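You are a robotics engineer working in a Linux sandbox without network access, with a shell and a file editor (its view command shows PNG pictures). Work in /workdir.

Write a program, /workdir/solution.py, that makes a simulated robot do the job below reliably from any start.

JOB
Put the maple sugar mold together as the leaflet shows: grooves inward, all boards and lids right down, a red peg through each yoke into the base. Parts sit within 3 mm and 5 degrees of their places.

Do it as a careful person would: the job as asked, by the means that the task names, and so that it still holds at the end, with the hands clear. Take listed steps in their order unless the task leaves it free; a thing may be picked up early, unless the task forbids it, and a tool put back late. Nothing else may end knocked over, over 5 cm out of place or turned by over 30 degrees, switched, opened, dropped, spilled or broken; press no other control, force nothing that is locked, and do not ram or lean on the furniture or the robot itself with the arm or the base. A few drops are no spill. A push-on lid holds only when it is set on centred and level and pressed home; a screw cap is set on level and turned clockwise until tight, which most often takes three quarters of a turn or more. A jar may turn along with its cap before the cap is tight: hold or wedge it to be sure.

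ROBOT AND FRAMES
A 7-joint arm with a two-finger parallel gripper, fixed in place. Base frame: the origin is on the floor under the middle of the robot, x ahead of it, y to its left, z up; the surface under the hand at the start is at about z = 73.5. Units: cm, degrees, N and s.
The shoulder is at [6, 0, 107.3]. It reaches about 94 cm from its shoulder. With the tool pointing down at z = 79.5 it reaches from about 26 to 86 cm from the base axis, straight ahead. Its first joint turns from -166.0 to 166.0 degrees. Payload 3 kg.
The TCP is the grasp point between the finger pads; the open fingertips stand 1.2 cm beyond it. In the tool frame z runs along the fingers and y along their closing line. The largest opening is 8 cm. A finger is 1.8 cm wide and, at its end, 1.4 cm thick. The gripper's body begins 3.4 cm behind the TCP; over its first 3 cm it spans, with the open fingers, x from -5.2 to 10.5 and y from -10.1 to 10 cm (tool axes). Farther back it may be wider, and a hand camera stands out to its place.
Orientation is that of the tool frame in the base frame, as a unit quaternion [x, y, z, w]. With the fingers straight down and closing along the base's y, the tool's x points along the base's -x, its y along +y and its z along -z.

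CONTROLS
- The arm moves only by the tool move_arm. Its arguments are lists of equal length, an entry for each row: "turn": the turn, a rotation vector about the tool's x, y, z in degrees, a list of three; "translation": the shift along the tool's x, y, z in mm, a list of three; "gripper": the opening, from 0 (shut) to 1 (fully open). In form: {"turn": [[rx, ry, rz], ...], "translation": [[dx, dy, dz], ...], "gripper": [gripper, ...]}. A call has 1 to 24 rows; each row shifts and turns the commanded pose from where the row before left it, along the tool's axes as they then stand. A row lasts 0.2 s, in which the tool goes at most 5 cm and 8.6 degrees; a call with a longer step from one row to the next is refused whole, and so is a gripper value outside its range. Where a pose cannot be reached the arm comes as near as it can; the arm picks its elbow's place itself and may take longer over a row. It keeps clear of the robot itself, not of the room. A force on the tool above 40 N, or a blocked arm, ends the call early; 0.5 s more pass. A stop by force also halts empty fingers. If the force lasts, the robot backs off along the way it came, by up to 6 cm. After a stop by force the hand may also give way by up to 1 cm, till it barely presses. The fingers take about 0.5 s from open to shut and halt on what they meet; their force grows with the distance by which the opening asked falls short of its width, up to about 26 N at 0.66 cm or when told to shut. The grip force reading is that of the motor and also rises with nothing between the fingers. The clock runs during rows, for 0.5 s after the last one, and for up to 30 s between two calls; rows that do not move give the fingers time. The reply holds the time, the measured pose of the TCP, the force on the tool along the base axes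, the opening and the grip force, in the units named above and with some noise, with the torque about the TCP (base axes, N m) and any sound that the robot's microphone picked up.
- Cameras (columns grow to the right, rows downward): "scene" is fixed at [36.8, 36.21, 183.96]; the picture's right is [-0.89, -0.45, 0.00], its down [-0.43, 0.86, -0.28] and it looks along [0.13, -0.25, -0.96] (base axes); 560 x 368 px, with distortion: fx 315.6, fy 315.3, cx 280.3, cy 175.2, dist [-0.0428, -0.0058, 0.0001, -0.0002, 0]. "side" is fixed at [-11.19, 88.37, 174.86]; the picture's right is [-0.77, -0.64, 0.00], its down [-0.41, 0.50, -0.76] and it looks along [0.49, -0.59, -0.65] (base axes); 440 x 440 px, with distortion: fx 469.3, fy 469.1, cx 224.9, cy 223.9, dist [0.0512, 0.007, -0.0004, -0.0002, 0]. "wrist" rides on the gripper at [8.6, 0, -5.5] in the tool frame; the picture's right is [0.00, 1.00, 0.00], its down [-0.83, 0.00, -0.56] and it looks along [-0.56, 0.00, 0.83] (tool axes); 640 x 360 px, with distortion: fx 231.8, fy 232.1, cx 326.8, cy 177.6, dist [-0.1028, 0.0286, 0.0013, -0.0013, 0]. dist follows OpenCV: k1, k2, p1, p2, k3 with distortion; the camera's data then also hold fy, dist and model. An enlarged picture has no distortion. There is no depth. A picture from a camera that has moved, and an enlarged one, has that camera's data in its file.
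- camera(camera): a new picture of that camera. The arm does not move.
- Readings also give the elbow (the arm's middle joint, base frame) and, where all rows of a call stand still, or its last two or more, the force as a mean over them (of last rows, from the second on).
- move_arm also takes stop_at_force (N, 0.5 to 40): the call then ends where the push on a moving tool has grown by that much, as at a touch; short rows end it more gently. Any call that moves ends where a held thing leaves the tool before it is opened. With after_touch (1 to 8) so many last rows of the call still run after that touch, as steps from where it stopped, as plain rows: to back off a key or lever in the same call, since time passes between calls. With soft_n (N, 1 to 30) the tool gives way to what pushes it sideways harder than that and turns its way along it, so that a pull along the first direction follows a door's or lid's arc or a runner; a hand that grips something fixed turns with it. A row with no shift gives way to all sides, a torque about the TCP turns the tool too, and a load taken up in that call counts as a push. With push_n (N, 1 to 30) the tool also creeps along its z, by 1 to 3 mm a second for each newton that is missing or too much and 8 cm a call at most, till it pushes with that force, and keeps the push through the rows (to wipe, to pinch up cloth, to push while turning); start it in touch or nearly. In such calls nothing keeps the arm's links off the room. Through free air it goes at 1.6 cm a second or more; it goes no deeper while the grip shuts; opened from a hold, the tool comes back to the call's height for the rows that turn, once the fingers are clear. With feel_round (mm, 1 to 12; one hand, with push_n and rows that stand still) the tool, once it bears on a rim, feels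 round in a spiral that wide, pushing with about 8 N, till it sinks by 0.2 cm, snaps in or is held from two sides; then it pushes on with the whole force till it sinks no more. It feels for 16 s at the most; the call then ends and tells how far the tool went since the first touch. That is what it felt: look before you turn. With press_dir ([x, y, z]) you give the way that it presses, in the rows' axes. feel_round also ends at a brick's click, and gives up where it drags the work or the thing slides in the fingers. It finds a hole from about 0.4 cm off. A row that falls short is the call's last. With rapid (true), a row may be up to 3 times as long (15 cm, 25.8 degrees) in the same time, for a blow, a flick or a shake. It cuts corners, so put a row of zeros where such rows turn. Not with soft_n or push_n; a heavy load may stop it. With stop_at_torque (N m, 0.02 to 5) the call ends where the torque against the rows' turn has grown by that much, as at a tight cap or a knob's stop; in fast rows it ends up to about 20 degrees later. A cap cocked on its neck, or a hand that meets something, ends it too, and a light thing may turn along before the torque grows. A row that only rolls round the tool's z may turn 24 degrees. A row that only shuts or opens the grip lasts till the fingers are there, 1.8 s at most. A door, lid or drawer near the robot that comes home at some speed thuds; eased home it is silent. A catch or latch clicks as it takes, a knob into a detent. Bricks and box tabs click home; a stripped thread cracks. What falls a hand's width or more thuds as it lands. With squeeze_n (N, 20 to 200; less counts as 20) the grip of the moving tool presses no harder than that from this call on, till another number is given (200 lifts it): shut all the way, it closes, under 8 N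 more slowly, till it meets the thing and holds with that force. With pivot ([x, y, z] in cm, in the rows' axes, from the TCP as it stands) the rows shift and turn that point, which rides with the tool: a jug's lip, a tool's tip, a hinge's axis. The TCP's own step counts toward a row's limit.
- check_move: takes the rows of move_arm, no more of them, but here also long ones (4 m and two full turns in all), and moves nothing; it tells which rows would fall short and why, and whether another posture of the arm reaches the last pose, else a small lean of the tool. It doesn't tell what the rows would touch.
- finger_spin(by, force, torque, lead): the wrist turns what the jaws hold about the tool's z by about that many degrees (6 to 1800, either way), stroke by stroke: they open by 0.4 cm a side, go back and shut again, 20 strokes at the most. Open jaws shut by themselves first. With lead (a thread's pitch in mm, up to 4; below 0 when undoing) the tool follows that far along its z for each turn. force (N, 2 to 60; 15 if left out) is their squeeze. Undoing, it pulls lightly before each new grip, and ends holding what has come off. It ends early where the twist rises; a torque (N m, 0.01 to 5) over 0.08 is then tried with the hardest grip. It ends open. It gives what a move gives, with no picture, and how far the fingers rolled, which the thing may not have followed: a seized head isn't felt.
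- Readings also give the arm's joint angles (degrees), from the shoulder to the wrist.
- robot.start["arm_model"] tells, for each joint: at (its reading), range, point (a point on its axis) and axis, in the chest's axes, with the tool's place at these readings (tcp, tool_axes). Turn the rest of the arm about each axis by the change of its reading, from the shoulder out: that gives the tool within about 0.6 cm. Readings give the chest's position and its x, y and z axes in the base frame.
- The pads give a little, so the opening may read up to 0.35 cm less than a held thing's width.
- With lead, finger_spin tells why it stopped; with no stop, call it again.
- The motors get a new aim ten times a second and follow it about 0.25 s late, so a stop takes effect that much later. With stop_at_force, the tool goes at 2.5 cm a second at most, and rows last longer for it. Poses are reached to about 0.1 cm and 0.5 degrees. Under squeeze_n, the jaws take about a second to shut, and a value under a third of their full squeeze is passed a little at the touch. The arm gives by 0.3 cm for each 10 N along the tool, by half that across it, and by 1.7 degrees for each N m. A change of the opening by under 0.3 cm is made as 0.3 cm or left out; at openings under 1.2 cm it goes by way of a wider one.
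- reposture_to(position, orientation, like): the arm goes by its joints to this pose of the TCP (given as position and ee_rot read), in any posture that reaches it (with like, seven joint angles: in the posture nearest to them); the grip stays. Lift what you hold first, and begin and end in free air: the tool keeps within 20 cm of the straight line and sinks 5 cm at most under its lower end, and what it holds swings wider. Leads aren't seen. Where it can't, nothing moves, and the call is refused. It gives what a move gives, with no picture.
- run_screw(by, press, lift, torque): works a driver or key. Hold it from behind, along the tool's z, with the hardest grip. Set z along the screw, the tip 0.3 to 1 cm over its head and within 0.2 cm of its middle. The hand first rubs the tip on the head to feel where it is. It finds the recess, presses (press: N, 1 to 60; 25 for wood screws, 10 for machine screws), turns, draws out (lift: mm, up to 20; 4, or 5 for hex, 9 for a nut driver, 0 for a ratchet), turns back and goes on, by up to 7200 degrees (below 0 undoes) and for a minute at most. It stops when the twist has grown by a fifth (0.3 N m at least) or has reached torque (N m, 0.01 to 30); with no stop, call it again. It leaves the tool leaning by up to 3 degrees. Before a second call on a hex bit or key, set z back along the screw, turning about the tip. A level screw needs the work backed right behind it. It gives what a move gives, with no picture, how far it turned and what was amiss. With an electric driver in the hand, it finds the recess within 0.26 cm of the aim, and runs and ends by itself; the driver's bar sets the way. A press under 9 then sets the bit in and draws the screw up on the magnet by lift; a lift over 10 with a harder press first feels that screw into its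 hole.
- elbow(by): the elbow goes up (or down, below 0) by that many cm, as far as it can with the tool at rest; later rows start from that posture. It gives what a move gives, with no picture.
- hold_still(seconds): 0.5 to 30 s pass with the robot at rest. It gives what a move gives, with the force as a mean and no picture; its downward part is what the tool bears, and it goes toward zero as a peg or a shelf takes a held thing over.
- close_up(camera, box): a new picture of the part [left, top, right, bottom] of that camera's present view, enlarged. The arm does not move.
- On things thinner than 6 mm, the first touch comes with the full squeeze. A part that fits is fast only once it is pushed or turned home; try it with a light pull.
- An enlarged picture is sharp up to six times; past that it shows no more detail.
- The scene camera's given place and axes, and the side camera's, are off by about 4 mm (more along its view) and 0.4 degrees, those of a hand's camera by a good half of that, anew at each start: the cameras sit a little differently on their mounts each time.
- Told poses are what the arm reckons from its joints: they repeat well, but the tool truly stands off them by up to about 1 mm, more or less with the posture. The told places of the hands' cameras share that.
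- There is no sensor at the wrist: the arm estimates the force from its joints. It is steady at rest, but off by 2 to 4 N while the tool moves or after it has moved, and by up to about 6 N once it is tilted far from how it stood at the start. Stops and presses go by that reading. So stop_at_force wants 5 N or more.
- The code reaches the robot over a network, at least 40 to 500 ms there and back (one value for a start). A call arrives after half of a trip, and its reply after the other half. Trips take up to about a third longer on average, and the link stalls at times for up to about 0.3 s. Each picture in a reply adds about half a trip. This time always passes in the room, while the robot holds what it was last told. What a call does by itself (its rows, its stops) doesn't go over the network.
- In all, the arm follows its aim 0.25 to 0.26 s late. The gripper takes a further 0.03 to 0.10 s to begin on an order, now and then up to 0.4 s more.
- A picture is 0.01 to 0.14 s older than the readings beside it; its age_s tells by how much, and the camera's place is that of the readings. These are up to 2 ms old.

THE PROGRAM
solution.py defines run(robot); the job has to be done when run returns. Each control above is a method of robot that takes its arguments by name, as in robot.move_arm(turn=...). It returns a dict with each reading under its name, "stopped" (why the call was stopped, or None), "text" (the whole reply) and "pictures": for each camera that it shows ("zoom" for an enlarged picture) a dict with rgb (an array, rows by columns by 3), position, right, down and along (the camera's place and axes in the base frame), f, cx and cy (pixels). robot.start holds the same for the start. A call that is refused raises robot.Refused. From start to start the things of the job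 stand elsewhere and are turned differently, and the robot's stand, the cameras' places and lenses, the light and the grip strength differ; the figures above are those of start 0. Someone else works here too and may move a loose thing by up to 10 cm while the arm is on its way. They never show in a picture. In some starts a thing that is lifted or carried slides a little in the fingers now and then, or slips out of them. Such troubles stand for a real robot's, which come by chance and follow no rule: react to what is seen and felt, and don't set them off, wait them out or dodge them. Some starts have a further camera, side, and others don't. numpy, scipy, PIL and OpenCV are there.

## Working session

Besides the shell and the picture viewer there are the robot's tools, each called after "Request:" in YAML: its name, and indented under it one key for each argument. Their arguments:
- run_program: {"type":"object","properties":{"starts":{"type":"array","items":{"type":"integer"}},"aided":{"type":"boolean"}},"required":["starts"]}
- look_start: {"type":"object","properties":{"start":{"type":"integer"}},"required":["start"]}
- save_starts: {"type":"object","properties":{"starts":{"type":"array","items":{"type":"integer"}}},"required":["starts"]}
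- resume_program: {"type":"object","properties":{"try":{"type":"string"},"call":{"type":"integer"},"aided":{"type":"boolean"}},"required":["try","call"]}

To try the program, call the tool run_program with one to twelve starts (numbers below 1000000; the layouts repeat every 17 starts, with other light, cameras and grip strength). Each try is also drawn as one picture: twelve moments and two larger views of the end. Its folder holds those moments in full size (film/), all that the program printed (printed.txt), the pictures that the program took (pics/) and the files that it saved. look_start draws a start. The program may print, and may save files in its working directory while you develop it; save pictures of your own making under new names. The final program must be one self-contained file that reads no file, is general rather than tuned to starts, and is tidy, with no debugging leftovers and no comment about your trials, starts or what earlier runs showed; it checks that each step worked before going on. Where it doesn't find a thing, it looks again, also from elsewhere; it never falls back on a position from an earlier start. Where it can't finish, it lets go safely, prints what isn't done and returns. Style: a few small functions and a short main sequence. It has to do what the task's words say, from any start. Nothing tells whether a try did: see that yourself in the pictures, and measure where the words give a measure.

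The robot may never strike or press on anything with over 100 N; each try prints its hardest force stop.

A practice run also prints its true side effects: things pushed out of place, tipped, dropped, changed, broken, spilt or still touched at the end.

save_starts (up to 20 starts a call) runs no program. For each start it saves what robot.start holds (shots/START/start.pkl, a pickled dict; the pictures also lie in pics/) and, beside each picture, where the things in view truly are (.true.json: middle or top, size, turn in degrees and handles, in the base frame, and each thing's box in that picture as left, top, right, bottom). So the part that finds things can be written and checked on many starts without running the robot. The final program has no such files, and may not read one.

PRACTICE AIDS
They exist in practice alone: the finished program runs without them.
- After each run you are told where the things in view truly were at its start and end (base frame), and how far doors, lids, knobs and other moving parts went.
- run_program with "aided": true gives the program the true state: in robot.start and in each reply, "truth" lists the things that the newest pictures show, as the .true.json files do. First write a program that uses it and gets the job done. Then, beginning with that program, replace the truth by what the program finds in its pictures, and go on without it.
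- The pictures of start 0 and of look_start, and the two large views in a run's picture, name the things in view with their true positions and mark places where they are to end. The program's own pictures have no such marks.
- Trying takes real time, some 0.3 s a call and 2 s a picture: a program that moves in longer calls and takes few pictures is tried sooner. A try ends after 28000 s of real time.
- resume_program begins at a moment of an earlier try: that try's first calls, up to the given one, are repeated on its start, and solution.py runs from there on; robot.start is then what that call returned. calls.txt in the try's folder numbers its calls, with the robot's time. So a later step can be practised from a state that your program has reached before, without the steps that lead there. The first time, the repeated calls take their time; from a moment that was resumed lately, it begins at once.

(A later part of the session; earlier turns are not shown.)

```bash
cd /workdir; cat src/p1_geometry* src/p2_shapes* src/p3_parts*
```

```text
"""Assemble the maple sugar mold: side boards, cross boards, yokes, pegs, lids.

Parts are located by fitting edge models of them to pictures of the wrist camera.
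Lengths are in cm, angles in degrees, and a pose is a 4 x 4 matrix.
"""
import functools
import itertools

import cv2
import numpy as np
from numpy.linalg import inv, norm
from scipy import ndimage
from scipy.linalg import eigvalsh
from scipy.optimize import least_squares
from scipy.spatial import ConvexHull
from scipy.spatial.transform import Rotation
from scipy.special import expit

UP = np.array([0.0, 0.0, 1.0])


# ---------------------------------------------------------------- poses

def frame(rotation, place):
    pose = np.eye(4)
    pose[:3, :3], pose[:3, 3] = rotation, place
    return pose


def shift(x=0.0, y=0.0, z=0.0):
    return frame(np.eye(3), (x, y, z))


def raised(pose, height):
    return shift(z=height) @ pose


def turn(x=0.0, y=0.0, z=0.0):
    return frame(Rotation.from_rotvec((x, y, z), degrees=True).as_matrix(), 0)


def turns(vectors):
    """The poses that turn by each of these rotation vectors."""
    poses = np.tile(np.eye(4), (*vectors.shape[:-1], 1, 1))
    poses[..., :3, :3] = Rotation.from_rotvec(vectors.reshape(-1, 3), degrees=True).as_matrix().reshape(*vectors.shape, 3)
    return poses


def step(six):
    """The pose that shifts by six[:3] and turns by the rotation vector six[3:]."""
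    return shift(*six[:3]) @ turn(*six[3:])


def six_of(pose):
    return np.r_[pose[:3, 3], Rotation.from_matrix(pose[:3, :3]).as_rotvec(degrees=True)]


def apply(pose, points):
    return np.asarray(points) @ pose[:3, :3].T + pose[:3, 3]


def unit(vectors):
    return vectors / (norm(vectors, axis=-1, keepdims=True) + 1e-12)


def dot(a, b):
    return np.sum(a * b, axis=-1)


def heading(vector):
    return np.degrees(np.arctan2(vector[1], vector[0]))


def wrap(angle, period=360):
    return (angle + period / 2) % period - period / 2


# ---------------------------------------------------------------- shapes

YELLOW, ORANGE, RUST, BROWN, DARK, RED, PAPER = range(7)


def box(x, y, z):
    """A box from three ranges; a single number stands for a centred width."""
    return np.array([(-r / 2, r / 2) if np.isscalar(r) else sorted(r) for r in (x, y, z)], float).T


def gaps(middles, width, length):
    """The ranges that are left of a centred length when slots of this width are cut at the middles."""
    ends = [-length / 2, *[m + side * width / 2 for m in middles for side in (-1, 1)], length / 2]
    return list(zip(ends[::2], ends[1::2]))


def box_edges(boxes, bevel, spacing):
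    """Samples on the edges of a union of boxes: point, tangent, two face normals, radius."""
    cuts = [np.unique(boxes[:, :, axis].round(4)) for axis in range(3)]
    cells = np.stack(np.meshgrid(*[(c[1:] + c[:-1]) / 2 for c in cuts], indexing="ij"), -1)[..., None, :]
    solid = np.pad(((cells > boxes[:, 0]) & (cells < boxes[:, 1])).all(-1).any(-1), 1)
    for a, b, c in ((0, 1, 2), (1, 2, 0), (2, 0, 1)):
        grid, (tangent, u, v) = solid.transpose(a, b, c), np.eye(3)[[a, b, c]]
        for i, j, k in np.ndindex(len(cuts[a]) - 1, len(cuts[b]), len(cuts[c])):
            four = grid[i + 1, j:j + 2, k:k + 2]
            if four.sum() % 2:
                convex = four.sum() == 1
                su, sv = (1 - 2 * np.argwhere(four == convex)[0]) * (1 if convex else -1)
                low, high = cuts[a][i:i + 2]
                count = int((high - low) / spacing + 0.6)
                for t in low + (high - low) * (np.arange(count) + 0.5) / max(count, 1):
                    yield t * tangent + cuts[b][j] * u + cuts[c][k] * v, tangent, su * u, sv * v, bevel * convex


class Shape:
    """A solid of boxes and upright rods (x, y, z0, z1, radius), with samples along its edges."""

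    def __init__(self, boxes, rods, edges):
        self.boxes, self.rods, self.edges = np.reshape(boxes, (-1, 2, 3)), np.reshape(rods, (-1, 5)), edges
        self.points, self.tangents, self.face_a, self.face_b, self.radii, self.colours = map(np.array, zip(*edges))
        hulls = [*self.boxes, *[box((x - r, x + r), (y - r, y + r), (z0, z1)) for x, y, z0, z1, r in self.rods]]
        self.corners = np.reshape([list(itertools.product(*hull.T)) for hull in hulls], (-1, 3))
        self.middle = (self.points.min(0) + self.points.max(0)) / 2

    def __add__(self, other):
        return Shape(np.r_[self.boxes, other.boxes], np.r_[self.rods, other.rods], self.edges + other.edges)

    def placed(self, pose):
        """This shape after a shift and quarter turns about the vertical."""
        rods = [(*apply(pose, (x, y, z0)), z1 + pose[2, 3], radius) for x, y, z0, z1, radius in self.rods]
        edges = [(apply(pose, e[0]), *(pose[:3, :3] @ v for v in e[1:4]), *e[4:]) for e in self.edges]
        return Shape(np.sort(apply(pose, self.boxes), axis=1), rods, edges)

    def outline(self, eye):
        """The edge samples as they show from eye, and beside each a point just outside the solid."""
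        sight = unit(eye - self.points)
        graze, middle = unit(np.cross(self.tangents, sight)), self.face_a + self.face_b
        graze *= np.where(dot(graze, middle) < 0, -1, 1)[:, None]
        crease = dot(sight, self.face_a) * dot(sight, self.face_b) > 0
        outward = np.where(crease[:, None], unit(middle), graze)
        points = self.points + self.radii[:, None] * (outward - middle)
        return points, points + (0.05 + 0.3 * self.radii * norm(middle, axis=1))[:, None] * outward

    def holds(self, points, margin):
        """Which points lie in the solid or within margin of it."""
        spread = points[:, None]
        inside = ((spread > self.boxes[:, 0] - margin) & (spread < self.boxes[:, 1] + margin)).all(2).any(1)
        for x, y, z0, z1, radius in self.rods:
            inside |= (norm(points[:, :2] - (x, y), axis=1) < radius + margin) \
                & (abs(points[:, 2] - (z0 + z1) / 2) < (z1 - z0) / 2 + 0.2 + margin)
        return inside

    def hides(self, points, eye):
        """Which points cannot be seen from eye through this solid."""
        ray = eye - points + 1e-9
        ends = (self.boxes[None] - points[:, None, None]) / ray[:, None, None]
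        enter, leave = ends.min(2).max(2), ends.max(2).min(2)
        hidden = ((np.maximum(enter, 0) < leave) & (leave < 1)).any(1)
        for x, y, z0, z1, radius in self.rods:
            span = np.clip(np.sort(((z0, z1) - points[:, 2:]) / ray[:, 2:]), 0, 1)
            offset = points[:, :2] - (x, y)
            nearest = np.clip(-dot(offset, ray[:, :2]) / dot(ray[:, :2], ray[:, :2]), *span.T)
            hidden |= (span[:, 0] < span[:, 1]) & (norm(offset + nearest[:, None] * ray[:, :2], axis=1) < radius)
        return hidden


def block(colour, *boxes, bevel=0.0, spacing=0.35):
    return Shape(boxes, [], [(*edge, colour) for edge in box_edges(np.array(boxes), bevel, spacing)])


def rod(colour, z0, z1, radius):
    edges = [(z * UP, side * UP, 0 * UP, 0 * UP, radius, colour) for z in np.arange(z0 + 0.1, z1, 0.2) for side in (1, -1)]
    return Shape([], [(0, 0, z0, z1, radius)], edges)


def ring(colour, z, radius, x=0.0, face=UP):
    """The rim of a hole or of a rod's flat end."""
    spokes = [turn(z=angle)[:3, 0] for angle in range(0, 360, 15)]
    return Shape([], [], [((x, 0, z) + radius * out, np.cross(UP, out), face, out, 0, colour) for out in spokes])


def collides(solids, others, margin):
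    """Whether any of the solids comes within margin of one of the others; each is a shape and a pose."""
    for shape, pose in solids:
        mine = apply(pose, shape.corners)
        low, high = mine.min(0) - margin, mine.max(0) + margin
        for other, place in others:
            theirs = apply(place, other.corners)
            if (theirs.max(0) > low).all() and (theirs.min(0) < high).all() and (
                    other.holds(apply(inv(place) @ pose, shape.points), margin).any()
                    or shape.holds(apply(inv(pose) @ place, other.points), margin).any()):
                return True
    return False


def lowest(solids):
    return min(apply(pose, shape.corners)[:, 2].min() for shape, pose in solids)


def apart(shape, a, b):
    """How far a corner of the shape goes at most between two poses."""
    return norm(apply(a, shape.corners) - apply(b, shape.corners), axis=1).max()

# ---------------------------------------------------------------- the parts

TABLE = 73.5
GROOVES = (-10.4, -5.2, 0.0, 5.2, 10.4)
RACK_SLOTS = (-8.4, -4.2, 0.0, 4.2, 8.4)
STILL, ACROSS, DOWN = np.eye(4), turn(z=90), turn(y=180)
HALF_TURN = [STILL, turn(z=180)]


class Kind:
    """A sort of thing.

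    count: how many there are; seats: the kinds and poses of the parts that it holds;
    stance: how it stands; same: turns that leave it as it is;
    width, grip_z: where the fingers take it; entry: how deep it goes into its seat; foot: a corner of its foot.
    """

    def __init__(self, name, shape, count=1, seats=(), stance=STILL, same=HALF_TURN,
                 width=0.0, grip_z=0.0, entry=0.0, foot=(0, 0)):
        self.name, self.shape, self.count, self.seats, self.stance, self.same = name, shape, count, seats, stance, same
        self.width, self.grip_z, self.entry, self.foot = width, grip_z, entry, foot

    @functools.cache
    def filled(self, seats):
        """Its shape with parts in these seats."""
        return sum((self.seats[s][0].shape.placed(self.seats[s][1]) for s in seats), self.shape)


SIDE = Kind("side board", block(
    YELLOW, box(28, (-0.65, 0.25), (0, 4.8)), box(23, (-0.65, 0.25), (0, 5.6)),
    *[box(x, (-0.65, 0.25), (0, 5.6)) for x in gaps((0,), 26.62, 28)],
    *[box(x, 1.3, (0, 5.6)) for x in gaps(GROOVES, 0.94, 23)]),
    count=2, same=[STILL], width=1.3, grip_z=4.7, entry=0.8, foot=(14, 0))
CROSS = Kind("cross board", block(RUST, box(5.6, 0.8, (0, 4.8)), bevel=0.14, spacing=0.15),
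             count=5, width=0.8, grip_z=3.7, entry=4.8, foot=(2.8, 0))
YOKE = Kind("yoke", block(DARK, box(10, 1.6, (1.8, 3.2)), *[box(x, 1.6, (0, 3.2)) for x in gaps((0,), 7.9, 10)],
                          spacing=0.2) + ring(DARK, 3.2, 0.47),
            count=2, width=1.6, grip_z=3.4, entry=2.6, foot=(3.9, 0))
PEG = Kind("peg", ring(YELLOW, 0, 0.265, face=-UP) + rod(YELLOW, 0.35, 6.6, 0.4)
           + ring(RED, 6.5, 0.8, face=-UP) + rod(RED, 6.7, 8.3, 0.895) + ring(RED, 8.6, 0.665),
           count=2, same=[turn(z=a) for a in range(0, 360, 30)], width=1.8, grip_z=7.9, entry=6.5)
LID = Kind("lid", block(ORANGE, box(6.2, 5, (0.8, 1.5)), box(4.76, 4.16, (0, 0.8)), bevel=0.12, spacing=0.2)
           + ring(DARK, 1.56, 0.86, face=-UP) + rod(DARK, 1.7, 3.3, 0.895) + ring(DARK, 3.6, 0.665),
           count=4, width=1.8, grip_z=3.0, entry=0.8, foot=(2.4, 2.1))
PARTS = (SIDE, CROSS, YOKE, PEG, LID)

BASE = Kind("base", block(
    ORANGE, box(31.2, 11.6, (0, 1.6)), *[box(31.2, y, (0, 2.4)) for y in gaps((-3.15, 3.15), 1.45, 11.6)],
    *[box(x, 11.6, (0, 2.4)) for x in gaps((0,), 28.17, 31.2)], spacing=0.5)
    + ring(ORANGE, 2.4, 0.46, -12.4) + ring(ORANGE, 2.4, 0.46, 12.4),
    seats=[(SIDE, side @ shift(0, -3.15, 1.6)) for side in HALF_TURN]
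    + [(CROSS, shift(x, 0, 2.4) @ ACROSS) for x in GROOVES]
    + [(YOKE, shift(x, 0, 4.6) @ ACROSS) for x in (-12.4, 12.4)]
    + [(PEG, shift(x, 0, 1.3)) for x in (-12.4, 12.4)]
    + [(LID, shift(x, 0, 6.4) @ ACROSS) for x in (-7.8, -2.6, 2.6, 7.8)])
SIDE_RACK = Kind("side board rack", block(
    BROWN, box(13, 9.6, (0, 0.6)), *[box(13, y, (0, 1.95)) for y in gaps((-2.7, 2.7), 1.45, 9.6)]),
    seats=[(SIDE, side @ shift(0, -2.7, 0.6)) for side in HALF_TURN])
CROSS_RACK = Kind("cross board rack", block(
    BROWN, box(7.4, 21, (0, 0.6)), *[box(7.4, y, (0, 1.8)) for y in gaps(RACK_SLOTS, 0.96, 21)],
    *[box(x, 21, (0, 1.8)) for x in gaps((0,), 5.8, 7.4)]),
    seats=[(CROSS, shift(0, y, 0.6)) for y in RACK_SLOTS])
PEG_BLOCK = Kind("peg block", block(BROWN, box(9.4, 4.3, (0, 4.7)), spacing=0.25),
                 seats=[(PEG, shift(x, 0, 0.6)) for x in (-2.45, 2.45)])
LEAFLET = Kind("leaflet", block(PAPER, box((-0.2, 0), 42, (0, 30)), spacing=0.7), stance=shift(z=0.55) @ turn(y=30))
FIXTURES = (SIDE_RACK, CROSS_RACK, PEG_BLOCK, LEAFLET)

BODY = block(DARK, box(6.4, 20.2, (-10.5, -3.5)), box((-5.2, 0), 5, (-10.5, -4)), box((6, 10.5), 6, (-10.5, -4.3)),
             box(10, 10, (-28, -9)), spacing=1)
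FINGER = block(DARK, box(1.9, (0.06, 1.5), (-1.0, 1.15)), box(2.2, (0.6, 2.2), (-2.2, -0.7)), box(2.4, (1, 2.9), (-3.6, -2)))


def hand_at(tool, opening):
    return [(BODY, tool)] + [(FINGER, tool @ side @ shift(y=opening / 2)) for side in HALF_TURN]


class Thing:
    """Something on the table, with the parts that sit in its seats."""

    def __init__(self, kind, pose, seats=()):
        self.kind, self.pose = kind, pose
        self.parts = {seat: Thing(kind.seats[seat][0], pose @ kind.seats[seat][1]) for seat in seats}

    @property
    def whole(self):
        return self.kind.filled(tuple(sorted(self.parts)))

    @property
    def middle(self):
        return apply(self.pose, self.kind.shape.middle)

    @property
    def corners(self):
        return apply(self.pose, self.kind.shape.corners)

    @property
    def upright(self):
        return self.pose[2, 2] > 0.99

    def members(self):
        return [self, *self.parts.values()]

    def move_to(self, pose):
        motion = pose @ inv(self.pose)
        for member in self.members():
            member.pose = motion @ member.pose
```

```bash
cd /workdir; cat src/p4_vision* src/p5_search*
```

```text
# ---------------------------------------------------------------- fitting shapes to pictures

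MOUNT = shift(8.565, 0, -5.513) @ turn(y=-34.24) @ turn(z=90)
LIGHT_AND_HUES = np.array([[1, 1, 1], [6, -6, 0], [0, 5, -5]], np.float32) / 3
RANDOM = np.random.default_rng(0)


class View:
    """An enlarged, undistorted picture from the wrist, with the poses of the tool and of the camera."""

    def __init__(self, picture, mount):
        told = frame(np.c_[picture["right"], picture["down"], picture["along"]], picture["position"])
        self.tool = step(six_of(told)) @ inv(MOUNT)
        self.camera, self.hand = self.tool @ mount, []
        self.f, self.centre = picture["f"], np.array([picture["cx"], picture["cy"]])
        self.rgb = picture["rgb"].astype(np.float32)
        self.tones = np.log(cv2.GaussianBlur(self.rgb, (0, 0), 0.7) + 14) @ LIGHT_AND_HUES.T

    def pixels(self, points):
        seen = apply(inv(self.camera), points)
        return self.centre + self.f * seen[..., :2] / np.maximum(seen[..., 2:], 0.1)

    def covers(self, pixels, margin=3):
        return ((pixels > margin) & (pixels < np.array(self.rgb.shape[1::-1]) - 1 - margin)).all(-1)

    def sample(self, pixels):
        return cv2.remap(self.tones, pixels.astype(np.float32), None, cv2.INTER_LINEAR,
                         borderMode=cv2.BORDER_REPLICATE)


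def visible_edges(view, shape, pose, others):
    """The points and tangents, in the base frame, of those edge samples that the view can show."""
    eye = view.camera[:3, 3]
    points, probes = (apply(pose, p) for p in shape.outline(apply(inv(pose), eye)))
    keep = np.flatnonzero(view.covers(view.pixels(points)))
    for other, place in [(shape, pose), *view.hand, *others]:
        local = inv(place)
        keep = keep[~other.hides(apply(local, probes[keep]), apply(local, eye))]
    return points[keep], shape.tangents[keep] @ pose[:3, :3].T


def edge_profiles(view, points, tangents, pivot, reach):
    """Edge strength across each sample, and how a small step of the pivot frame moves the sample."""
    pixels = view.pixels(points)
    along = unit(view.pixels(points + 0.01 * tangents) - pixels)
    across = along[:, ::-1] * (1, -1)
    moves = [(view.pixels(apply(pivot @ step(d) @ inv(pivot), points)) - pixels) / 1e-3 for d in 1e-3 * np.eye(6)]
    line = pixels[:, None] + np.arange(-reach - 1, reach + 2)[:, None] * across[:, None]
    tones = np.mean([view.sample(line + k * along[:, None]) for k in (-3, -1.5, 0, 1.5, 3)], 0)
    return norm(tones[:, 2:] - tones[:, :-2], axis=2), dot(np.array(moves), across).T


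def best_step(strength, motion, sigma):
    """Annealed random search for the step that lays the most samples on edges."""
    reach = strength.shape[1] // 2
    merit = strength ** 2 / (strength ** 2 + 0.15 ** 2)
    best, spread = np.zeros((1, 6)), 1.0
    blur = max(1.0, np.median(norm(motion * sigma, axis=1)) / 4)
    for _ in range(5):
        wide = ndimage.gaussian_filter1d(ndimage.maximum_filter1d(merit, int(blur) | 1), max(blur / 2, 0.6))
        tries = np.r_[best, best[RANDOM.integers(len(best), size=900)] + RANDOM.normal(size=(900, 6)) * sigma * spread]
        column = np.clip(np.rint(tries @ motion.T).astype(int) + reach, 0, 2 * reach)
        score = wide[np.arange(len(wide)), column].mean(1) - 0.004 * ((tries / sigma) ** 2).sum(1)
        best, spread, blur = tries[np.argsort(-score)[:12]], spread * 0.5, max(1.0, blur * 0.55)
    return best[0]


def edge_peaks(strength):
    """For each column of the profiles: the place of its peak, if it is one, and the peak's merit."""
    left, mid, right = strength[:, :-2], strength[:, 1:-1], strength[:, 2:]
    peak = (mid > left) & (mid >= right)
    places = np.arange(mid.shape[1]) - mid.shape[1] // 2 + (right - left) / (2 * np.maximum(2 * mid - left - right, 1e-6))
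    return np.where(peak, places, 99), peak * mid ** 2 / (mid ** 2 + 0.12 ** 2)


class Fit:
    """The pose of a shape in some views, sought within about sigma (a step of the pivot frame) of a guess.

    support is the share of its edges that the pictures bear out, in the direction where that is least.
    """

    def __init__(self, views, shape, guess, sigma, others=(), pivot=None):
        self.views, self.guess, self.pivot = views, guess, guess if pivot is None else pivot
        self.pose, self.moved, self.information = guess, np.zeros(6), np.zeros((6, 6))
        self.support = self.share = 0.0
        sigma = np.array(sigma, float)
        for window in (None, 2.5, 1.5, 1.0):
            seen = [(view, *visible_edges(view, shape, self.pose, others)) for view in views]
            self.count = sum(len(points) for _, points, _ in seen)
            if self.count < 12:
                return
            strength, motion = self.profiles(seen, 6)
            if window:
                change = self.polish(strength, motion, sigma, window)
            else:
                reach = int(np.clip(3 * np.percentile(norm(motion * sigma, axis=1), 90), 6, 90))
                change = best_step(*self.profiles(seen, reach, 1 + self.count // 500), sigma)
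            self.moved = six_of(step(self.moved) @ step(change))
            self.pose = self.pivot @ step(self.moved) @ inv(self.pivot) @ guess

    def profiles(self, seen, reach, thin=1):
        each = [edge_profiles(view, points[::thin], tangents[::thin], self.pivot @ step(self.moved), reach)
                for view, points, tangents in seen if len(points)]
        return map(np.concatenate, zip(*each))

    def polish(self, strength, motion, sigma, window):
        """Robust least squares on the nearest edge peaks."""
        places, merit = edge_peaks(strength)
        change, rows = np.zeros(6), np.arange(len(places))
        for _ in range(6):
            miss = places - (motion @ change)[:, None]
            weights = merit * np.exp(-0.5 * (miss / window) ** 2)
            pick = weights.argmax(1)
            weighted = motion.T * weights[rows, pick] / 1.5 ** 2
            self.information = weighted @ motion
            change = change + np.linalg.solve(self.information + np.diag(sigma ** -2.0),
                                              weighted @ miss[rows, pick] - (self.moved + change) / sigma ** 2)
        matched, ways = (merit * (abs(miss) < 1.5)).max(1) > 0.4, unit(motion[:, :3])
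        self.share, spare = matched.mean(), 6 * np.eye(3)
        self.support = eigvalsh(ways[matched].T @ ways[matched] + self.share * spare, ways.T @ ways + spare)[0]
        return change

    def steadied(self, sigma):
        """The pose blended with a guess that is good to sigma, unless the picture contradicts it."""
        noise = inv(self.information + 1e-3 * np.eye(6)) + np.diag([0.01, 0.01, 0.01, 0.04, 0.04, 0.04]) ** 2
        prior = np.diag(np.square(sigma))
        weighted = np.linalg.solve(noise + prior, self.moved)
        if self.moved @ weighted > 20:
            return self.pose
        return self.pivot @ step(prior @ weighted) @ inv(self.pivot) @ self.guess


def calibrated_mount(fits):
    """The camera's seat on the hand that makes all these fits of one flat-lying thing agree."""
    arm_noise = 0.03 ** 2 * np.eye(6)
    weights = [np.linalg.cholesky(inv(inv(f.information) / 4 + arm_noise)).T for f in fits]
    seen = [inv(f.views[0].camera) @ f.pose for f in fits]
    lying = shift(*fits[0].pose[:2, 3], TABLE) @ turn(z=heading(fits[0].pose[:, 0]))

    def misfit(x):
        errors = [w @ six_of(inv(lying @ step(x[6:])) @ f.views[0].tool @ MOUNT @ step(x[:6]) @ s)
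                  for w, f, s in zip(weights, fits, seen)]
        return np.concatenate([*errors, x / ([0.25] * 6 + [5, 5, 0.07, 0.06, 0.06, 5])])

    return MOUNT @ step(least_squares(misfit, np.zeros(12)).x[:6])


# ---------------------------------------------------------------- searching pictures for a shape

# Against the table top: the ranges of hue (from red toward yellow), of saturation and of lightness.
COLOUR_RANGES = {
    YELLOW: ((53, 72), (0.14, 0.9), (-1.5, 2)), ORANGE: ((42, 56), (0.2, 0.9), (-1.8, 2)),
    RUST: ((18, 42), (0.42, 1.4), (-2.2, 2)), BROWN: ((22, 52), (0.14, 0.58), (-2.4, -0.2)),
    DARK: ((-20, 42), (0.05, 0.36), (-3, -0.25)), RED: ((-8, 17), (0.45, 2), (-2, 2)),
    PAPER: ((5, 60), (0.035, 0.2), (-0.5, 2))}
ON_TABLE = np.array([1, 1, 0.1, 0.05, 0.05, 5.0])
TUMBLED = np.array([1, 1, 1, 8, 8, 8.0])


def light_and_tint(view):
    red, green, blue = np.log(cv2.GaussianBlur(view.rgb, (0, 0), 1.0) + 6).transpose(2, 0, 1)
    return (red + green + blue) / 3, red - green + 1j * (green - blue)


def table_grid(spacing):
    """A square grid of points on the table's level, all around the robot."""
    return np.mgrid[-110:110:spacing, -110:110:spacing, TABLE:TABLE + 0.5][..., 0].transpose(1, 2, 0)


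def lookup(image, pixels):
    """The image's values at the nearest pixels; those beyond its border get the border's."""
    columns, rows = np.moveaxis(np.clip(pixels + 0.5, 0, np.array(image.shape[1::-1]) - 1).astype(np.int32), -1, 0)
    return image[rows, columns]


def charted(chart, points):
    """The values at these points of a chart that has one for each point of table_grid(1)."""
    return lookup(chart, points[..., 1::-1] + 110)


def table_tint(views):
    """The commonest tint in the middle of the views."""
    tints = np.ravel([light_and_tint(view)[1][60:220:4, 200:440:4] for view in views])
    tries = RANDOM.choice(tints, 300)
    commonest = tries[(abs(tries[:, None] - tints) < 0.02).sum(1).argmax()]
    return tints[abs(tints - commonest) < 0.04].mean()


def silhouette(view, shape, pose):
    mask = np.zeros(view.rgb.shape[:2], np.uint8)
    for corners in apply(pose, shape.corners).reshape(-1, 8, 3):
        if apply(inv(view.camera), corners)[:, 2].min() > 1:
            cv2.fillConvexPoly(mask, cv2.convexHull(np.rint(view.pixels(corners)).astype(np.int32)), 1)
    return cv2.dilate(mask, np.ones((3, 3))) > 0


def within(values, low, high, softness):
    return expit((values - low) / softness) * expit((high - values) / softness)


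def evidence(view, tint, known):
    """For each pixel, what speaks for each colour and for edges of each direction, leaving out known things."""
    light, tints = light_and_tint(view)
    hue, saturation = np.angle(tints - tint, deg=True), abs(tints - tint)
    light -= np.percentile(light[saturation <= np.percentile(saturation, 15)], 70)
    colours = np.zeros((*light.shape, len(COLOUR_RANGES)), np.float32)
    for colour, (hues, saturations, lights) in COLOUR_RANGES.items():
        plausible = within(saturation, *saturations, 0.015) * within(light, *lights, 0.06)
        colours[..., colour] = plausible * (0.7 * within(hue, hues[0] - 7, hues[1] + 9, 2) + 0.3 * within(hue, *hues, 2))
    dy, dx = np.gradient(view.tones, axis=(0, 1))
    edges = np.dstack([dot(dx, dx), 2 * dot(dx, dy), dot(dy, dy)])
    maps = np.dstack([colours - 0.5, edges / (edges[..., :1] + edges[..., 2:] + 0.06 ** 2)])
    for shape, pose in known:
        maps[silhouette(view, shape, pose), np.bincount(shape.colours).argmax()] = 0
        traced = np.zeros(light.shape, np.uint8)
        for pixel in view.pixels(visible_edges(view, shape, pose, [])[0]):
            cv2.circle(traced, np.rint(pixel).astype(int).tolist(), 2, 1, -1)
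        maps[traced > 0, -3:] = 0
    for shape, pose in view.hand:
        maps[silhouette(view, shape, pose)] = 0
    maps = ndimage.gaussian_filter(maps, (1.5, 1.5, 0))
    maps[[0, -1]] = maps[:, [0, -1]] = 0
    return maps


class Search:
    """Finds a shape by its colours and edges in several views."""

    def __init__(self, views, tint, shape, known):
        self.views, self.shape, self.known = views, shape, known
        self.maps = [evidence(view, tint, known) for view in views]
        outward = shape.face_a + shape.face_b
        on_rod = ~outward.any(1)
        spokes = unit(RANDOM.normal(size=outward.shape) * (1, 1, 0)) * (shape.radii[:, None] + 0.7)
        outside = shape.points + np.where(on_rod[:, None], spokes, 0.6 * outward)
        free = RANDOM.permutation(np.flatnonzero(~shape.holds(outside, 0.3)))
        pick = free[np.argsort(np.arange(len(free)) % 7, kind="stable")][:96]
        self.colours = shape.colours[pick]
        self.probes = np.float32([(shape.points - 0.22 * outward)[pick], outside[pick], shape.points[pick],
                                  (shape.points + 0.2 * shape.tangents)[pick]])

    def score(self, poses, count=96):
        """High where the shape's colours fill its outline and end there, at edges."""
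        total, probes, colours = 0, self.probes[:, :count], self.colours[:count]
        for view, maps in zip(self.views, self.maps):
            local = np.float32(inv(view.camera) @ poses)
            seen = local[:, :3, :3] @ probes.reshape(-1, 3).T + local[:, :3, 3:]
            x, y = (view.f * seen[:, i] / np.maximum(seen[:, 2], 0.1) + view.centre[i] for i in (0, 1))
            cells = (np.clip(y + 0.5, 0, maps.shape[0] - 1).astype(np.int32) * maps.shape[1]
                     + np.clip(x + 0.5, 0, maps.shape[1] - 1).astype(np.int32)) * maps.shape[2]
            (inside, outside, edge, _), x, y = (np.split(a, 4, axis=1) for a in (cells, x, y))
            nx, ny, flat = y[3] - y[2], x[2] - x[3], maps.ravel()
            edge = edge + len(COLOUR_RANGES)
            across = (flat[edge] * nx * nx + flat[edge + 1] * nx * ny + flat[edge + 2] * ny * ny) / (nx * nx + ny * ny + 1e-6)
            total = total + (flat[inside + colours] - 0.6 * flat[outside + colours] + across).mean(1)
        return total

    def places(self):
        """Places on the table where the shape's colours show."""
        places = table_grid(0.8).reshape(-1, 3) + UP * min(3, self.shape.middle[2])
        places = places[abs(norm(places[:, :2], axis=1) - 62) < 38]
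        shown = sum(lookup(maps[..., np.unique(self.colours)].max(2), view.pixels(places))
                    for view, maps in zip(self.views, self.maps))
        return places[np.argsort(-shown)[:np.clip((shown > 0.15).sum(), 200, 4000)]]

    def candidates(self, stances, places, sigma):
        """The best poses after a random climb from these stances and places, the best first."""
        count = 30000
        poses = turns(RANDOM.uniform(0, 360, (count, 1)) * UP) @ np.array(stances)[RANDOM.integers(len(stances), size=count)]
        poses[:, :2, 3] += (RANDOM.choice(places, count) - poses[:, :3, :3] @ self.shape.middle)[:, :2]
        poses[:, 2, 3] += TABLE
        poses = poses[np.argsort(-np.concatenate([self.score(part, 24) for part in np.split(poses, 10)]))[:1500]]
        corners = np.c_[self.shape.corners, np.ones(len(self.shape.corners))]
        for keep, size in ((200, 1.0), (120, 0.8), (80, 0.6), (60, 0.45), (50, 0.3), (40, 0.2), (40, 0.15)):
            poses = poses[np.argsort(-self.score(poses))[:keep]]
            noise = RANDOM.normal(size=(keep, 30, 6)) * sigma * size * (np.arange(30) > 0)[:, None]
            tries = turns(noise[..., 3:]) @ poses[:, None]
            tries[..., :3, 3] += (poses[:, None] - tries)[..., :3, :] @ np.r_[self.shape.middle, 1] + noise[..., :3]
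            tries[..., 2, 3] += np.maximum(0, TABLE - 0.15 - (tries[..., 2, :] @ corners.T).min(-1))
            poses = tries[np.arange(keep), self.score(tries.reshape(-1, 4, 4)).reshape(keep, 30).argmax(1)]
        chosen = []
        for pose in poses[np.argsort(-self.score(poses))]:
            if all(apart(self.shape, pose, other) > 2 for other in chosen):
                chosen.append(pose)
        return chosen[:6]

    def judge(self, pose, sigma):
        """How well edges and colours bear this pose out, from 0 to 1, and the pose fitted to the edges."""
        fit = Fit(self.views, self.shape, pose, sigma * 0.35, self.known, shift(*apply(pose, self.shape.middle)))
        inside = apply(fit.pose, self.probes[0])
        shown = np.concatenate([lookup(maps, view.pixels(inside))[np.arange(len(inside)), self.colours]
                                for view, maps in zip(self.views, self.maps)])
        colour = 0.5 + 0.5 * shown.sum() / (abs(shown).sum() + 3)
        taken = any(shape.holds(apply(inv(place), inside), -0.1).mean() > 0.1 for shape, place in self.known)
        return 0 if taken else fit.support * colour, fit.pose

    def ranked(self, poses, sigma):
        return sorted((self.judge(pose, sigma) for pose in poses), key=lambda verdict: -verdict[0])
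```

```bash
cd /workdir; cat src/p6_arm* src/p7_scene*
```

```text
# ---------------------------------------------------------------- the arm

SHOULDER = np.array([6.0, 0.0, 107.3])
TRAVEL_LEVEL = TABLE + 11.5


class Trouble(Exception):
    """A step did not work; what follows has to look afresh."""


def azimuth(place):
    return heading(place[:3] - SHOULDER)


def posture(tool):
    """The hand's spin, sideways lean and inward lean, counted from the arm's direction."""
    tool = turn(z=-azimuth(tool[:, 3])) @ tool
    axis = np.cross(tool[:3, 2], UP)
    lean = unit(axis) * np.degrees(np.arctan2(norm(axis), -tool[2, 2]))
    return wrap(heading(-(turn(*-lean) @ tool)[:, 0]) - 45) + 45, lean[0], lean[1]


def posed(place, spin, sideways, inward):
    return shift(*place) @ turn(z=azimuth(place)) @ turn(sideways, inward) @ turn(z=spin) @ DOWN


def stretch_and_fold(tool):
    """How far the arm has to reach from the shoulder to its wrist, and how far the wrist is then bent."""
    hand = apply(tool, (0, 0, -20.7)) - SHOULDER
    along, aside = hand @ tool[:3, 2], norm(np.cross(hand, tool[:3, 2])) - 8.8
    stretch = np.hypot(along, aside)
    forearm = np.arccos(min(1, (stretch ** 2 + 39.3 ** 2 - 32.7 ** 2) / (2 * 39.3 * stretch)))
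    return stretch, np.degrees(np.arctan2(aside, along) - forearm) - 12


def reachable(tool):
    (spin, sideways, inward), (stretch, fold) = posture(tool), stretch_and_fold(tool)
    return 30 < stretch < 71.3 and fold < 115 and abs(spin - 45) + 0.8 * abs(sideways) < 147 \
        and inward > -48 and tool[2, 2] < 0.05 and backed(tool, 22)[2, 3] > TABLE + 11


def strain(tool):
    """How awkward a pose is for the arm."""
    (spin, sideways, inward), (stretch, fold) = posture(tool), stretch_and_fold(tool)
    return ((spin - 45) / 240) ** 2 + (sideways ** 2 + inward ** 2) / 28 ** 2 \
        + max(0, 40 - stretch) ** 2 / 40 + max(0, fold - 95) ** 2 / 200 + max(0, inward - 20) ** 2 / 100


def backed(tool, distance):
    return tool @ shift(z=-distance)


def route(start, goal, level, berth):
    """Five lists of poses: back by berth, up to level, across, down, and ahead by berth to goal.

    The wrist is not wound past its stop; the wider the berth, the more the hand straightens up at the top.
    """
    ends = [np.r_[pose[:3, 3], posture(pose)] for pose in (start, backed(start, berth), backed(goal, berth), goal)]
    tops = [np.r_[end[:2], max(end[2], level), end[3], end[4:] * (1 - berth / 20)] for end in ends[1:3]]
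    corners = ends[:2] + tops + ends[2:]
    for a, b in zip(corners, corners[1:]):
        swing = abs(b[3] - a[3]) + abs(azimuth(b) - azimuth(a)) + norm(b[4:] - a[4:])
        shares = np.linspace(0, 1, int(np.ceil(max(norm(b[:3] - a[:3]) / 3, swing / 7) * 1.2 - 1e-6)) + 1)[1:]
        yield [posed(at[:3], *at[3:]) for at in a + np.outer(shares + np.sin(np.pi * shares / 2) ** 2, b - a) / 2]


class Arm:
    """The robot's arm; load is the part in its fingers, with a pose in the tool frame."""

    def __init__(self, robot):
        self.robot, self.mount, self.skew, self.gripper, self.load = robot, MOUNT, STILL, 1.0, None
        self.read(robot.start)

    def read(self, reply):
        self.stopped, self.opening = reply["stopped"], reply["grip_width"]
        self.told = frame(Rotation.from_quat(reply["ee_rot"]).as_matrix(), reply["position"]); self.reply = reply

    @property
    def pose(self):
        return self.told @ self.skew

    def solids(self, tool):
        return hand_at(tool, self.opening) + ([(self.load.kind.shape, tool @ self.load.pose)] if self.load else [])

    def follow(self, poses, rest=0, **options):
        """Go through these poses, a row each. True if nothing stopped the arm."""
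        rows = [six_of(inv(a) @ b) for a, b in zip([self.pose, *poses], poses)] + [np.zeros(6)] * rest
        for first in range(0, len(rows), 24):
            part = np.array(rows[first:first + 24])
            self.read(self.robot.move_arm(turn=part[:, 3:].tolist(), translation=(10 * part[:, :3]).tolist(),
                                          gripper=[self.gripper] * len(part), **options))
            if self.stopped: LOG('STOP', self.stopped[:46], self.reply["wrist_force"], self.reply['position'], self.reply['clock'])
            if self.load and self.opening < 0.3:
                name, self.load = self.load.kind.name, None
                raise Trouble(f"the {name} fell out of the fingers")
            if self.stopped:
                return False
        return True

    def move(self, goal, stride=2.0, **options):
        """A straight move with rows of at most stride."""
        way = six_of(inv(self.pose) @ goal)
        count = int(max(norm(way[:3]) / stride, norm(way[3:]) / min(7, 4 * stride))) + 1
        return self.follow([self.pose @ step(way * (i + 1) / count) for i in range(count)], **options)

    def snags(self, legs, obstacles):
        """How bad a route is: it should cross over high, touch nothing and stay within reach."""
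        back, up, across, down, ahead = legs
        high = [solid for tool in (back + up)[-1:] + across for solid in self.solids(tool)]
        if high and (lowest(high) < TRAVEL_LEVEL or collides(high, obstacles, 1.4)):
            return np.inf
        return sum(5 * collides(self.solids(tool), obstacles, 0.1) for tool in (back + up)[1:] + down + ahead) \
            + sum(stretch > 71.6 or fold > 120 for stretch, fold in map(stretch_and_fold, sum(legs, [])))

    def travel(self, goal, obstacles):
        """Go to goal by the lowest route that is clear."""
        best, berths = (np.inf, None), (0, 6, 12) if max(self.pose[2, 2], goal[2, 2]) < -0.75 else (6, 12)
        for rise, berth in sorted(itertools.product(np.arange(0, 40, 1.5), berths), key=lambda way: way[0] + 2 * way[1]):
            legs = list(route(self.pose, goal, TRAVEL_LEVEL + rise, berth))
            best = min((self.snags(legs, obstacles) + 1e-3 * (rise + 2 * berth), legs), best, key=lambda option: option[0])
            if best[0] < 1:
                break
        if best[0] >= 1 or berth: LOG('route', best[0], rise, berth, [len(l) for l in best[1]])
        if not self.follow(sum(best[1], []), rest=1):
            raise Trouble("the arm was stopped on its way")
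        miss = six_of(inv(self.pose) @ goal)
        if norm(miss[:3]) > 1.5 or norm(miss[3:]) > 6:
            LOG('miss', miss, posture(goal), self.reply['joint angles'])
            self.untangle()
            raise Trouble("the arm fell short")

    def untangle(self):
        """Rise and take up the arm's usual posture."""
        self.move(raised(self.pose, max(0, SHOULDER[2] - self.pose[2, 3])), 4)
        angle = azimuth(self.pose[:, 3])
        home = posed(SHOULDER + 48 * turn(z=angle)[:3, 0], 0, 0, 0)
        self.read(self.robot.reposture_to(position=home[:3, 3].tolist(), like=[angle, 0, 0, 115, 0, 65, 0],
                                          orientation=Rotation.from_matrix(home[:3, :3]).as_quat().tolist()))

    def settle(self, goal, marks, tolerance):
        """Nudge the sticking joints until the marks (points in the tool frame) lie under or over their goals."""
        for _ in range(9):
            errors = apply(goal, marks) - apply(self.pose, marks)
            if norm(errors[:, :2], axis=1).max() < tolerance and abs(errors[:, 2].mean()) < 0.1:
                break
            twist = six_of(goal @ inv(self.pose))[3:]
            twist = np.where(abs(twist) > 0.17, twist, 0)
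            middle = apply(self.pose, marks.mean(0))
            gain = 1.0 if norm(errors.mean(0)) > 0.15 else 0.6
            self.move(shift(*middle + gain * errors.mean(0)) @ turn(*gain * twist) @ shift(*-middle) @ self.pose)
        LOG('settle', _, (errors[:, :2] * 10).round(1).tolist())

    def set_opening(self, opening):
        self.gripper = float(np.clip(opening / 8, 0, 1))
        self.follow([], rest=3)

    def look(self, points=None):
        """A picture from the wrist, enlarged around these points."""
        self.read(self.robot.hold_still(seconds=0.5))
        low, high = np.array([0, 0]), np.array([640, 360])
        if points is not None:
            seen = apply(inv(self.pose @ self.mount), points)
            pixels = np.clip((327, 178) + 232 * seen[:, :2] / np.maximum(seen[:, 2:], 0.1), low, high)
            half = np.array([16, 9]) * np.clip(max((np.ptp(pixels, axis=0) / 2 + 10) / (16, 9)), 5, 20)
            middle = np.clip((pixels.min(0) + pixels.max(0)) / 2, low + half, high - half)
            low, high = middle - half, middle + half
        reply = self.robot.close_up(camera="wrist", box=[int(v) for v in (*low, *high)])
        view = View(reply["pictures"]["zoom"], self.mount)
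        view.hand, self.skew = self.solids(view.tool), frame((inv(self.told) @ view.tool)[:3, :3], 0)
        return view


# ---------------------------------------------------------------- what stands where

LOOSE = np.array([0.35, 0.35, 0.05, 0.1, 0.1, 2.0])
NUDGED = np.array([0.25, 0.25, 0.06, 0.15, 0.15, 0.8])
SEATED = np.array([0.2, 0.2, 0.2, 1.2, 1.2, 1.2])
SEEN, HALF_HIDDEN = 0.5, 0.22
FACES_UP = (STILL, turn(x=180), turn(y=90), turn(y=-90), turn(x=90), turn(x=-90))


def resting(shape, rotation):
    """The shape's pose with this rotation, its middle over the origin and its lowest corner at zero."""
    pose = rotation @ shift(*-shape.middle)
    return raised(pose, -lowest([(shape, pose)]))


@functools.cache
def tumbles(shape):
    """Stances of a fallen part: resting on the table, or tilted any way and perhaps on top of something."""
    hull = ConvexHull(shape.points)
    a, b, c = shape.points[hull.simplices].transpose(1, 0, 2)
    areas = norm(np.cross(b - a, c - a), axis=1)
    normals = np.r_[RANDOM.choice(hull.equations[:, :3], 500, p=areas / areas.sum()), unit(RANDOM.normal(size=(500, 3)))]
    rotations = turns(unit(np.cross(UP, normals) + 1e-6 * (1 - UP)) * np.degrees(np.arccos(-normals[:, 2:].clip(-1, 1))))
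    return [raised(resting(shape, rotation), max(0, RANDOM.uniform(-9, 7))) for rotation in rotations]


def flipped(shape, pose):
    """The pose and its half turns about each of the shape's axes."""
    return [pose @ shift(*shape.middle) @ turn(*axis) @ shift(*-shape.middle) for axis in 180 * np.eye(4, 3)]


def righted(kind, pose):
    """Of the poses that are all the same to a part, the one that is best to grip."""
    if kind is CROSS and pose[2, 2] < 0:
        return flipped(kind.shape, pose)[0]
    return pose @ turn(z=heading(pose[2])) if kind is PEG and pose[2, 2] < 0.99 else pose


def toppled(shape, pose):
    """The pose turned onto the nearest face, about its lowest edge."""
    face = max(FACES_UP, key=lambda f: f[2, :3] @ pose[2, :3])
    level = frame(Rotation.align_vectors([UP], [pose[:3, :3] @ face[2, :3]])[0].as_matrix(), 0) @ pose
    heights = apply(pose, shape.corners)[:, 2]
    edge = shape.corners[heights < heights.min() + 0.5].mean(0)
    return shift(*apply(pose, edge) - apply(level, edge)) @ level


def levelled(kind, pose):
    """A measured pose, made level and set on the table where it nearly is so."""
    level = toppled(kind.shape, pose)
    level = shift(*apply(pose, kind.shape.middle) - apply(level, kind.shape.middle)) @ level
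    if apart(kind.shape, level, pose) > 0.25:
        return pose
    gap = lowest([(kind.shape, level)]) - TABLE
    return raised(level, -gap) if gap < 0.25 else level


class Scene:
    """The things that are known to be on the table, and those that have yet to be found."""

    def __init__(self):
        self.base = Thing(BASE, STILL)
        self.things, self.absent = [], [self.base, *[Thing(k, STILL, range(len(k.seats))) for k in FIXTURES]]
        self.views, self.failed, self.tint, self.room, self.beyond = [], [], None, None, None

    def members(self):
        return [member for thing in self.things for member in thing.members()]

    def solids(self, *but):
        return [(member.kind.shape, member.pose) for member in self.members() if member not in but]

    def spare(self, kind):
        return [m for m in self.members() if m.kind is kind and m not in self.base.members()]

    def lacks(self, kind, load):
        return sum(thing.kind is kind for thing in self.members() + [load] * bool(load)) < kind.count

    def doubt(self, tool):
        """A cost for trying again with the tool where a try has failed."""
        return 3 * sum(apart(BODY, tool, failed) < 4 for failed in self.failed)

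    def open_seats(self):
        """The empty seats of the leaflet's first step that is not complete."""
        empty = [seat for seat in range(len(BASE.seats)) if seat not in self.base.parts]
        return [seat for seat in empty if BASE.seats[seat][0] is BASE.seats[empty[0]][0]]

    def remove(self, part):
        self.things = [thing for thing in self.things if thing is not part]
        for thing in self.things:
            thing.parts = {seat: other for seat, other in thing.parts.items() if other is not part}

    def confirm(self, thing, views, sigma):
        """Fit a thing, with what it holds, near where it was. Gives the share of it that is seen there."""
        fit = Fit(views, thing.whole, thing.pose, sigma, self.solids(*thing.members()), shift(*thing.middle))
        LOG('confirm', thing.kind.name, fit.support, fit.count, fit.moved); len(views) == 1 and DRAW(views[0], thing.whole, fit.pose, self.solids(*thing.members()))
        if fit.support > SEEN:
            thing.move_to(fit.pose)
        return fit.support

    def find(self, thing):
        """Search for a thing that stands on the table. True if it is found."""
        search = Search(self.views, self.tint, thing.whole, self.solids())
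        merit, pose = search.ranked(search.candidates([thing.kind.stance], search.places(), ON_TABLE), ON_TABLE)[0]
        LOG('find', thing.kind.name, list(thing.parts), merit, six_of(pose))
        if merit > 0.4:
            thing.move_to(pose)
            self.things.append(thing)
        return merit > 0.4

    def check_rack(self, rack, load):
        """Which of the rack's seats hold a part."""
        for seat, (kind, nominal) in enumerate(rack.kind.seats):
            if seat in rack.parts or self.lacks(kind, load):
                enough = HALF_HIDDEN if self.lacks(kind, load) and seat in rack.parts else SEEN
                rack.parts.pop(seat, None)
                if self.confirm(Thing(kind, rack.pose @ nominal), self.views, SEATED * (1, 1, 0.3, 1, 1, 1)) > enough:
                    rack.parts[seat] = Thing(kind, rack.pose @ nominal)

    def update(self, views, load):
        """Bring everything up to date with new views of the whole table."""
        self.views, self.tint = views, table_tint(views)
        unsure = [(0, thing) for thing in self.absent]
        for thing in list(self.things):
            support = self.confirm(thing, views, LOOSE)
            if support <= (0.7 if thing.kind in PARTS and not thing.upright else SEEN):
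                self.remove(thing)
                unsure += [(support, thing)] * (thing.kind not in PARTS)
        self.absent = []
        for support, thing in unsure:
            if not self.find(thing) and not (thing.parts and thing is not self.base and self.find(Thing(thing.kind, STILL))):
                (self.things if support > HALF_HIDDEN else self.absent).append(thing)
        for rack in self.things:
            if rack is not self.base:
                self.check_rack(rack, load)
        for kind in (YOKE, LID):
            while self.lacks(kind, load) and self.find(Thing(kind, STILL)):
                pass
        if self.things:
            self.chart()
        SNAP('survey', self, views)

    def sits_right(self, seat, views):
        """Whether the part in this seat of the base is right down, as far as the views show it."""
        part, nominal = self.base.parts[seat], self.base.pose @ BASE.seats[seat][1]
        fit = Fit(views, part.kind.shape, nominal, SEATED, self.solids(part), nominal @ shift(*part.kind.shape.middle))
        LOG('sits', seat, fit.support, fit.count, fit.moved, apart(part.kind.shape, fit.pose, nominal)); DRAW(views[0], part.kind.shape, fit.pose, self.solids(part))
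        return fit.count < 25 * len(views) or fit.support > 0.45 and apart(part.kind.shape, fit.pose, nominal) < 0.62

    def fallen(self, kind, views, hints):
        """The likeliest poses of a part that may lie any way, each with its merit, the best first."""
        search = Search(views, self.tint, kind.shape, self.solids())
        poses = search.candidates(tumbles(kind.shape), search.places(), TUMBLED)
        for rough in poses[:2]:
            nearby = apply(rough, kind.shape.middle) + 0.7 * RANDOM.normal(size=(500, 3))
            poses += search.candidates(tumbles(kind.shape), nearby, TUMBLED * 0.7)[:3]
        ranked = search.ranked(poses + hints, TUMBLED)
        flips = [flip for _, pose in ranked[:3] for flip in flipped(kind.shape, pose)]
        return sorted(search.ranked(flips, TUMBLED / 2) + ranked[3:], key=lambda verdict: -verdict[0])

    def adopt(self, kind, pose):
        """Add a part that was found again: to the mold if it sits in a seat, else as a loose one."""
        pose = levelled(kind, righted(kind, pose))
        for seat, (wanted, nominal) in enumerate(BASE.seats):
            if wanted is kind and seat not in self.base.parts and any(
                    apart(kind.shape, pose @ same, self.base.pose @ nominal) < 0.5 for same in kind.same):
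                self.base.parts[seat] = Thing(kind, self.base.pose @ nominal)
                return
        self.things.append(Thing(kind, pose))

    def chart(self):
        """For each square cm: how far around it the table is bare, and how far it lies beyond all the things."""
        grid = table_grid(1)
        bare = np.any([view.covers(view.pixels(grid))
                       & (abs(lookup(light_and_tint(view)[1], view.pixels(grid)) - self.tint) < 0.07)
                       for view in self.views], 0)
        cells = np.concatenate([(thing.corners - grid[0, 0])[:, 1::-1] for thing in self.things]).astype(np.int32)
        amid = cv2.fillConvexPoly(np.zeros(bare.shape, np.uint8), cv2.convexHull(cells), 1)
        beyond = ndimage.distance_transform_edt(amid == 0)
        self.room, self.beyond = ndimage.distance_transform_edt(bare & (beyond < 3)), beyond
```

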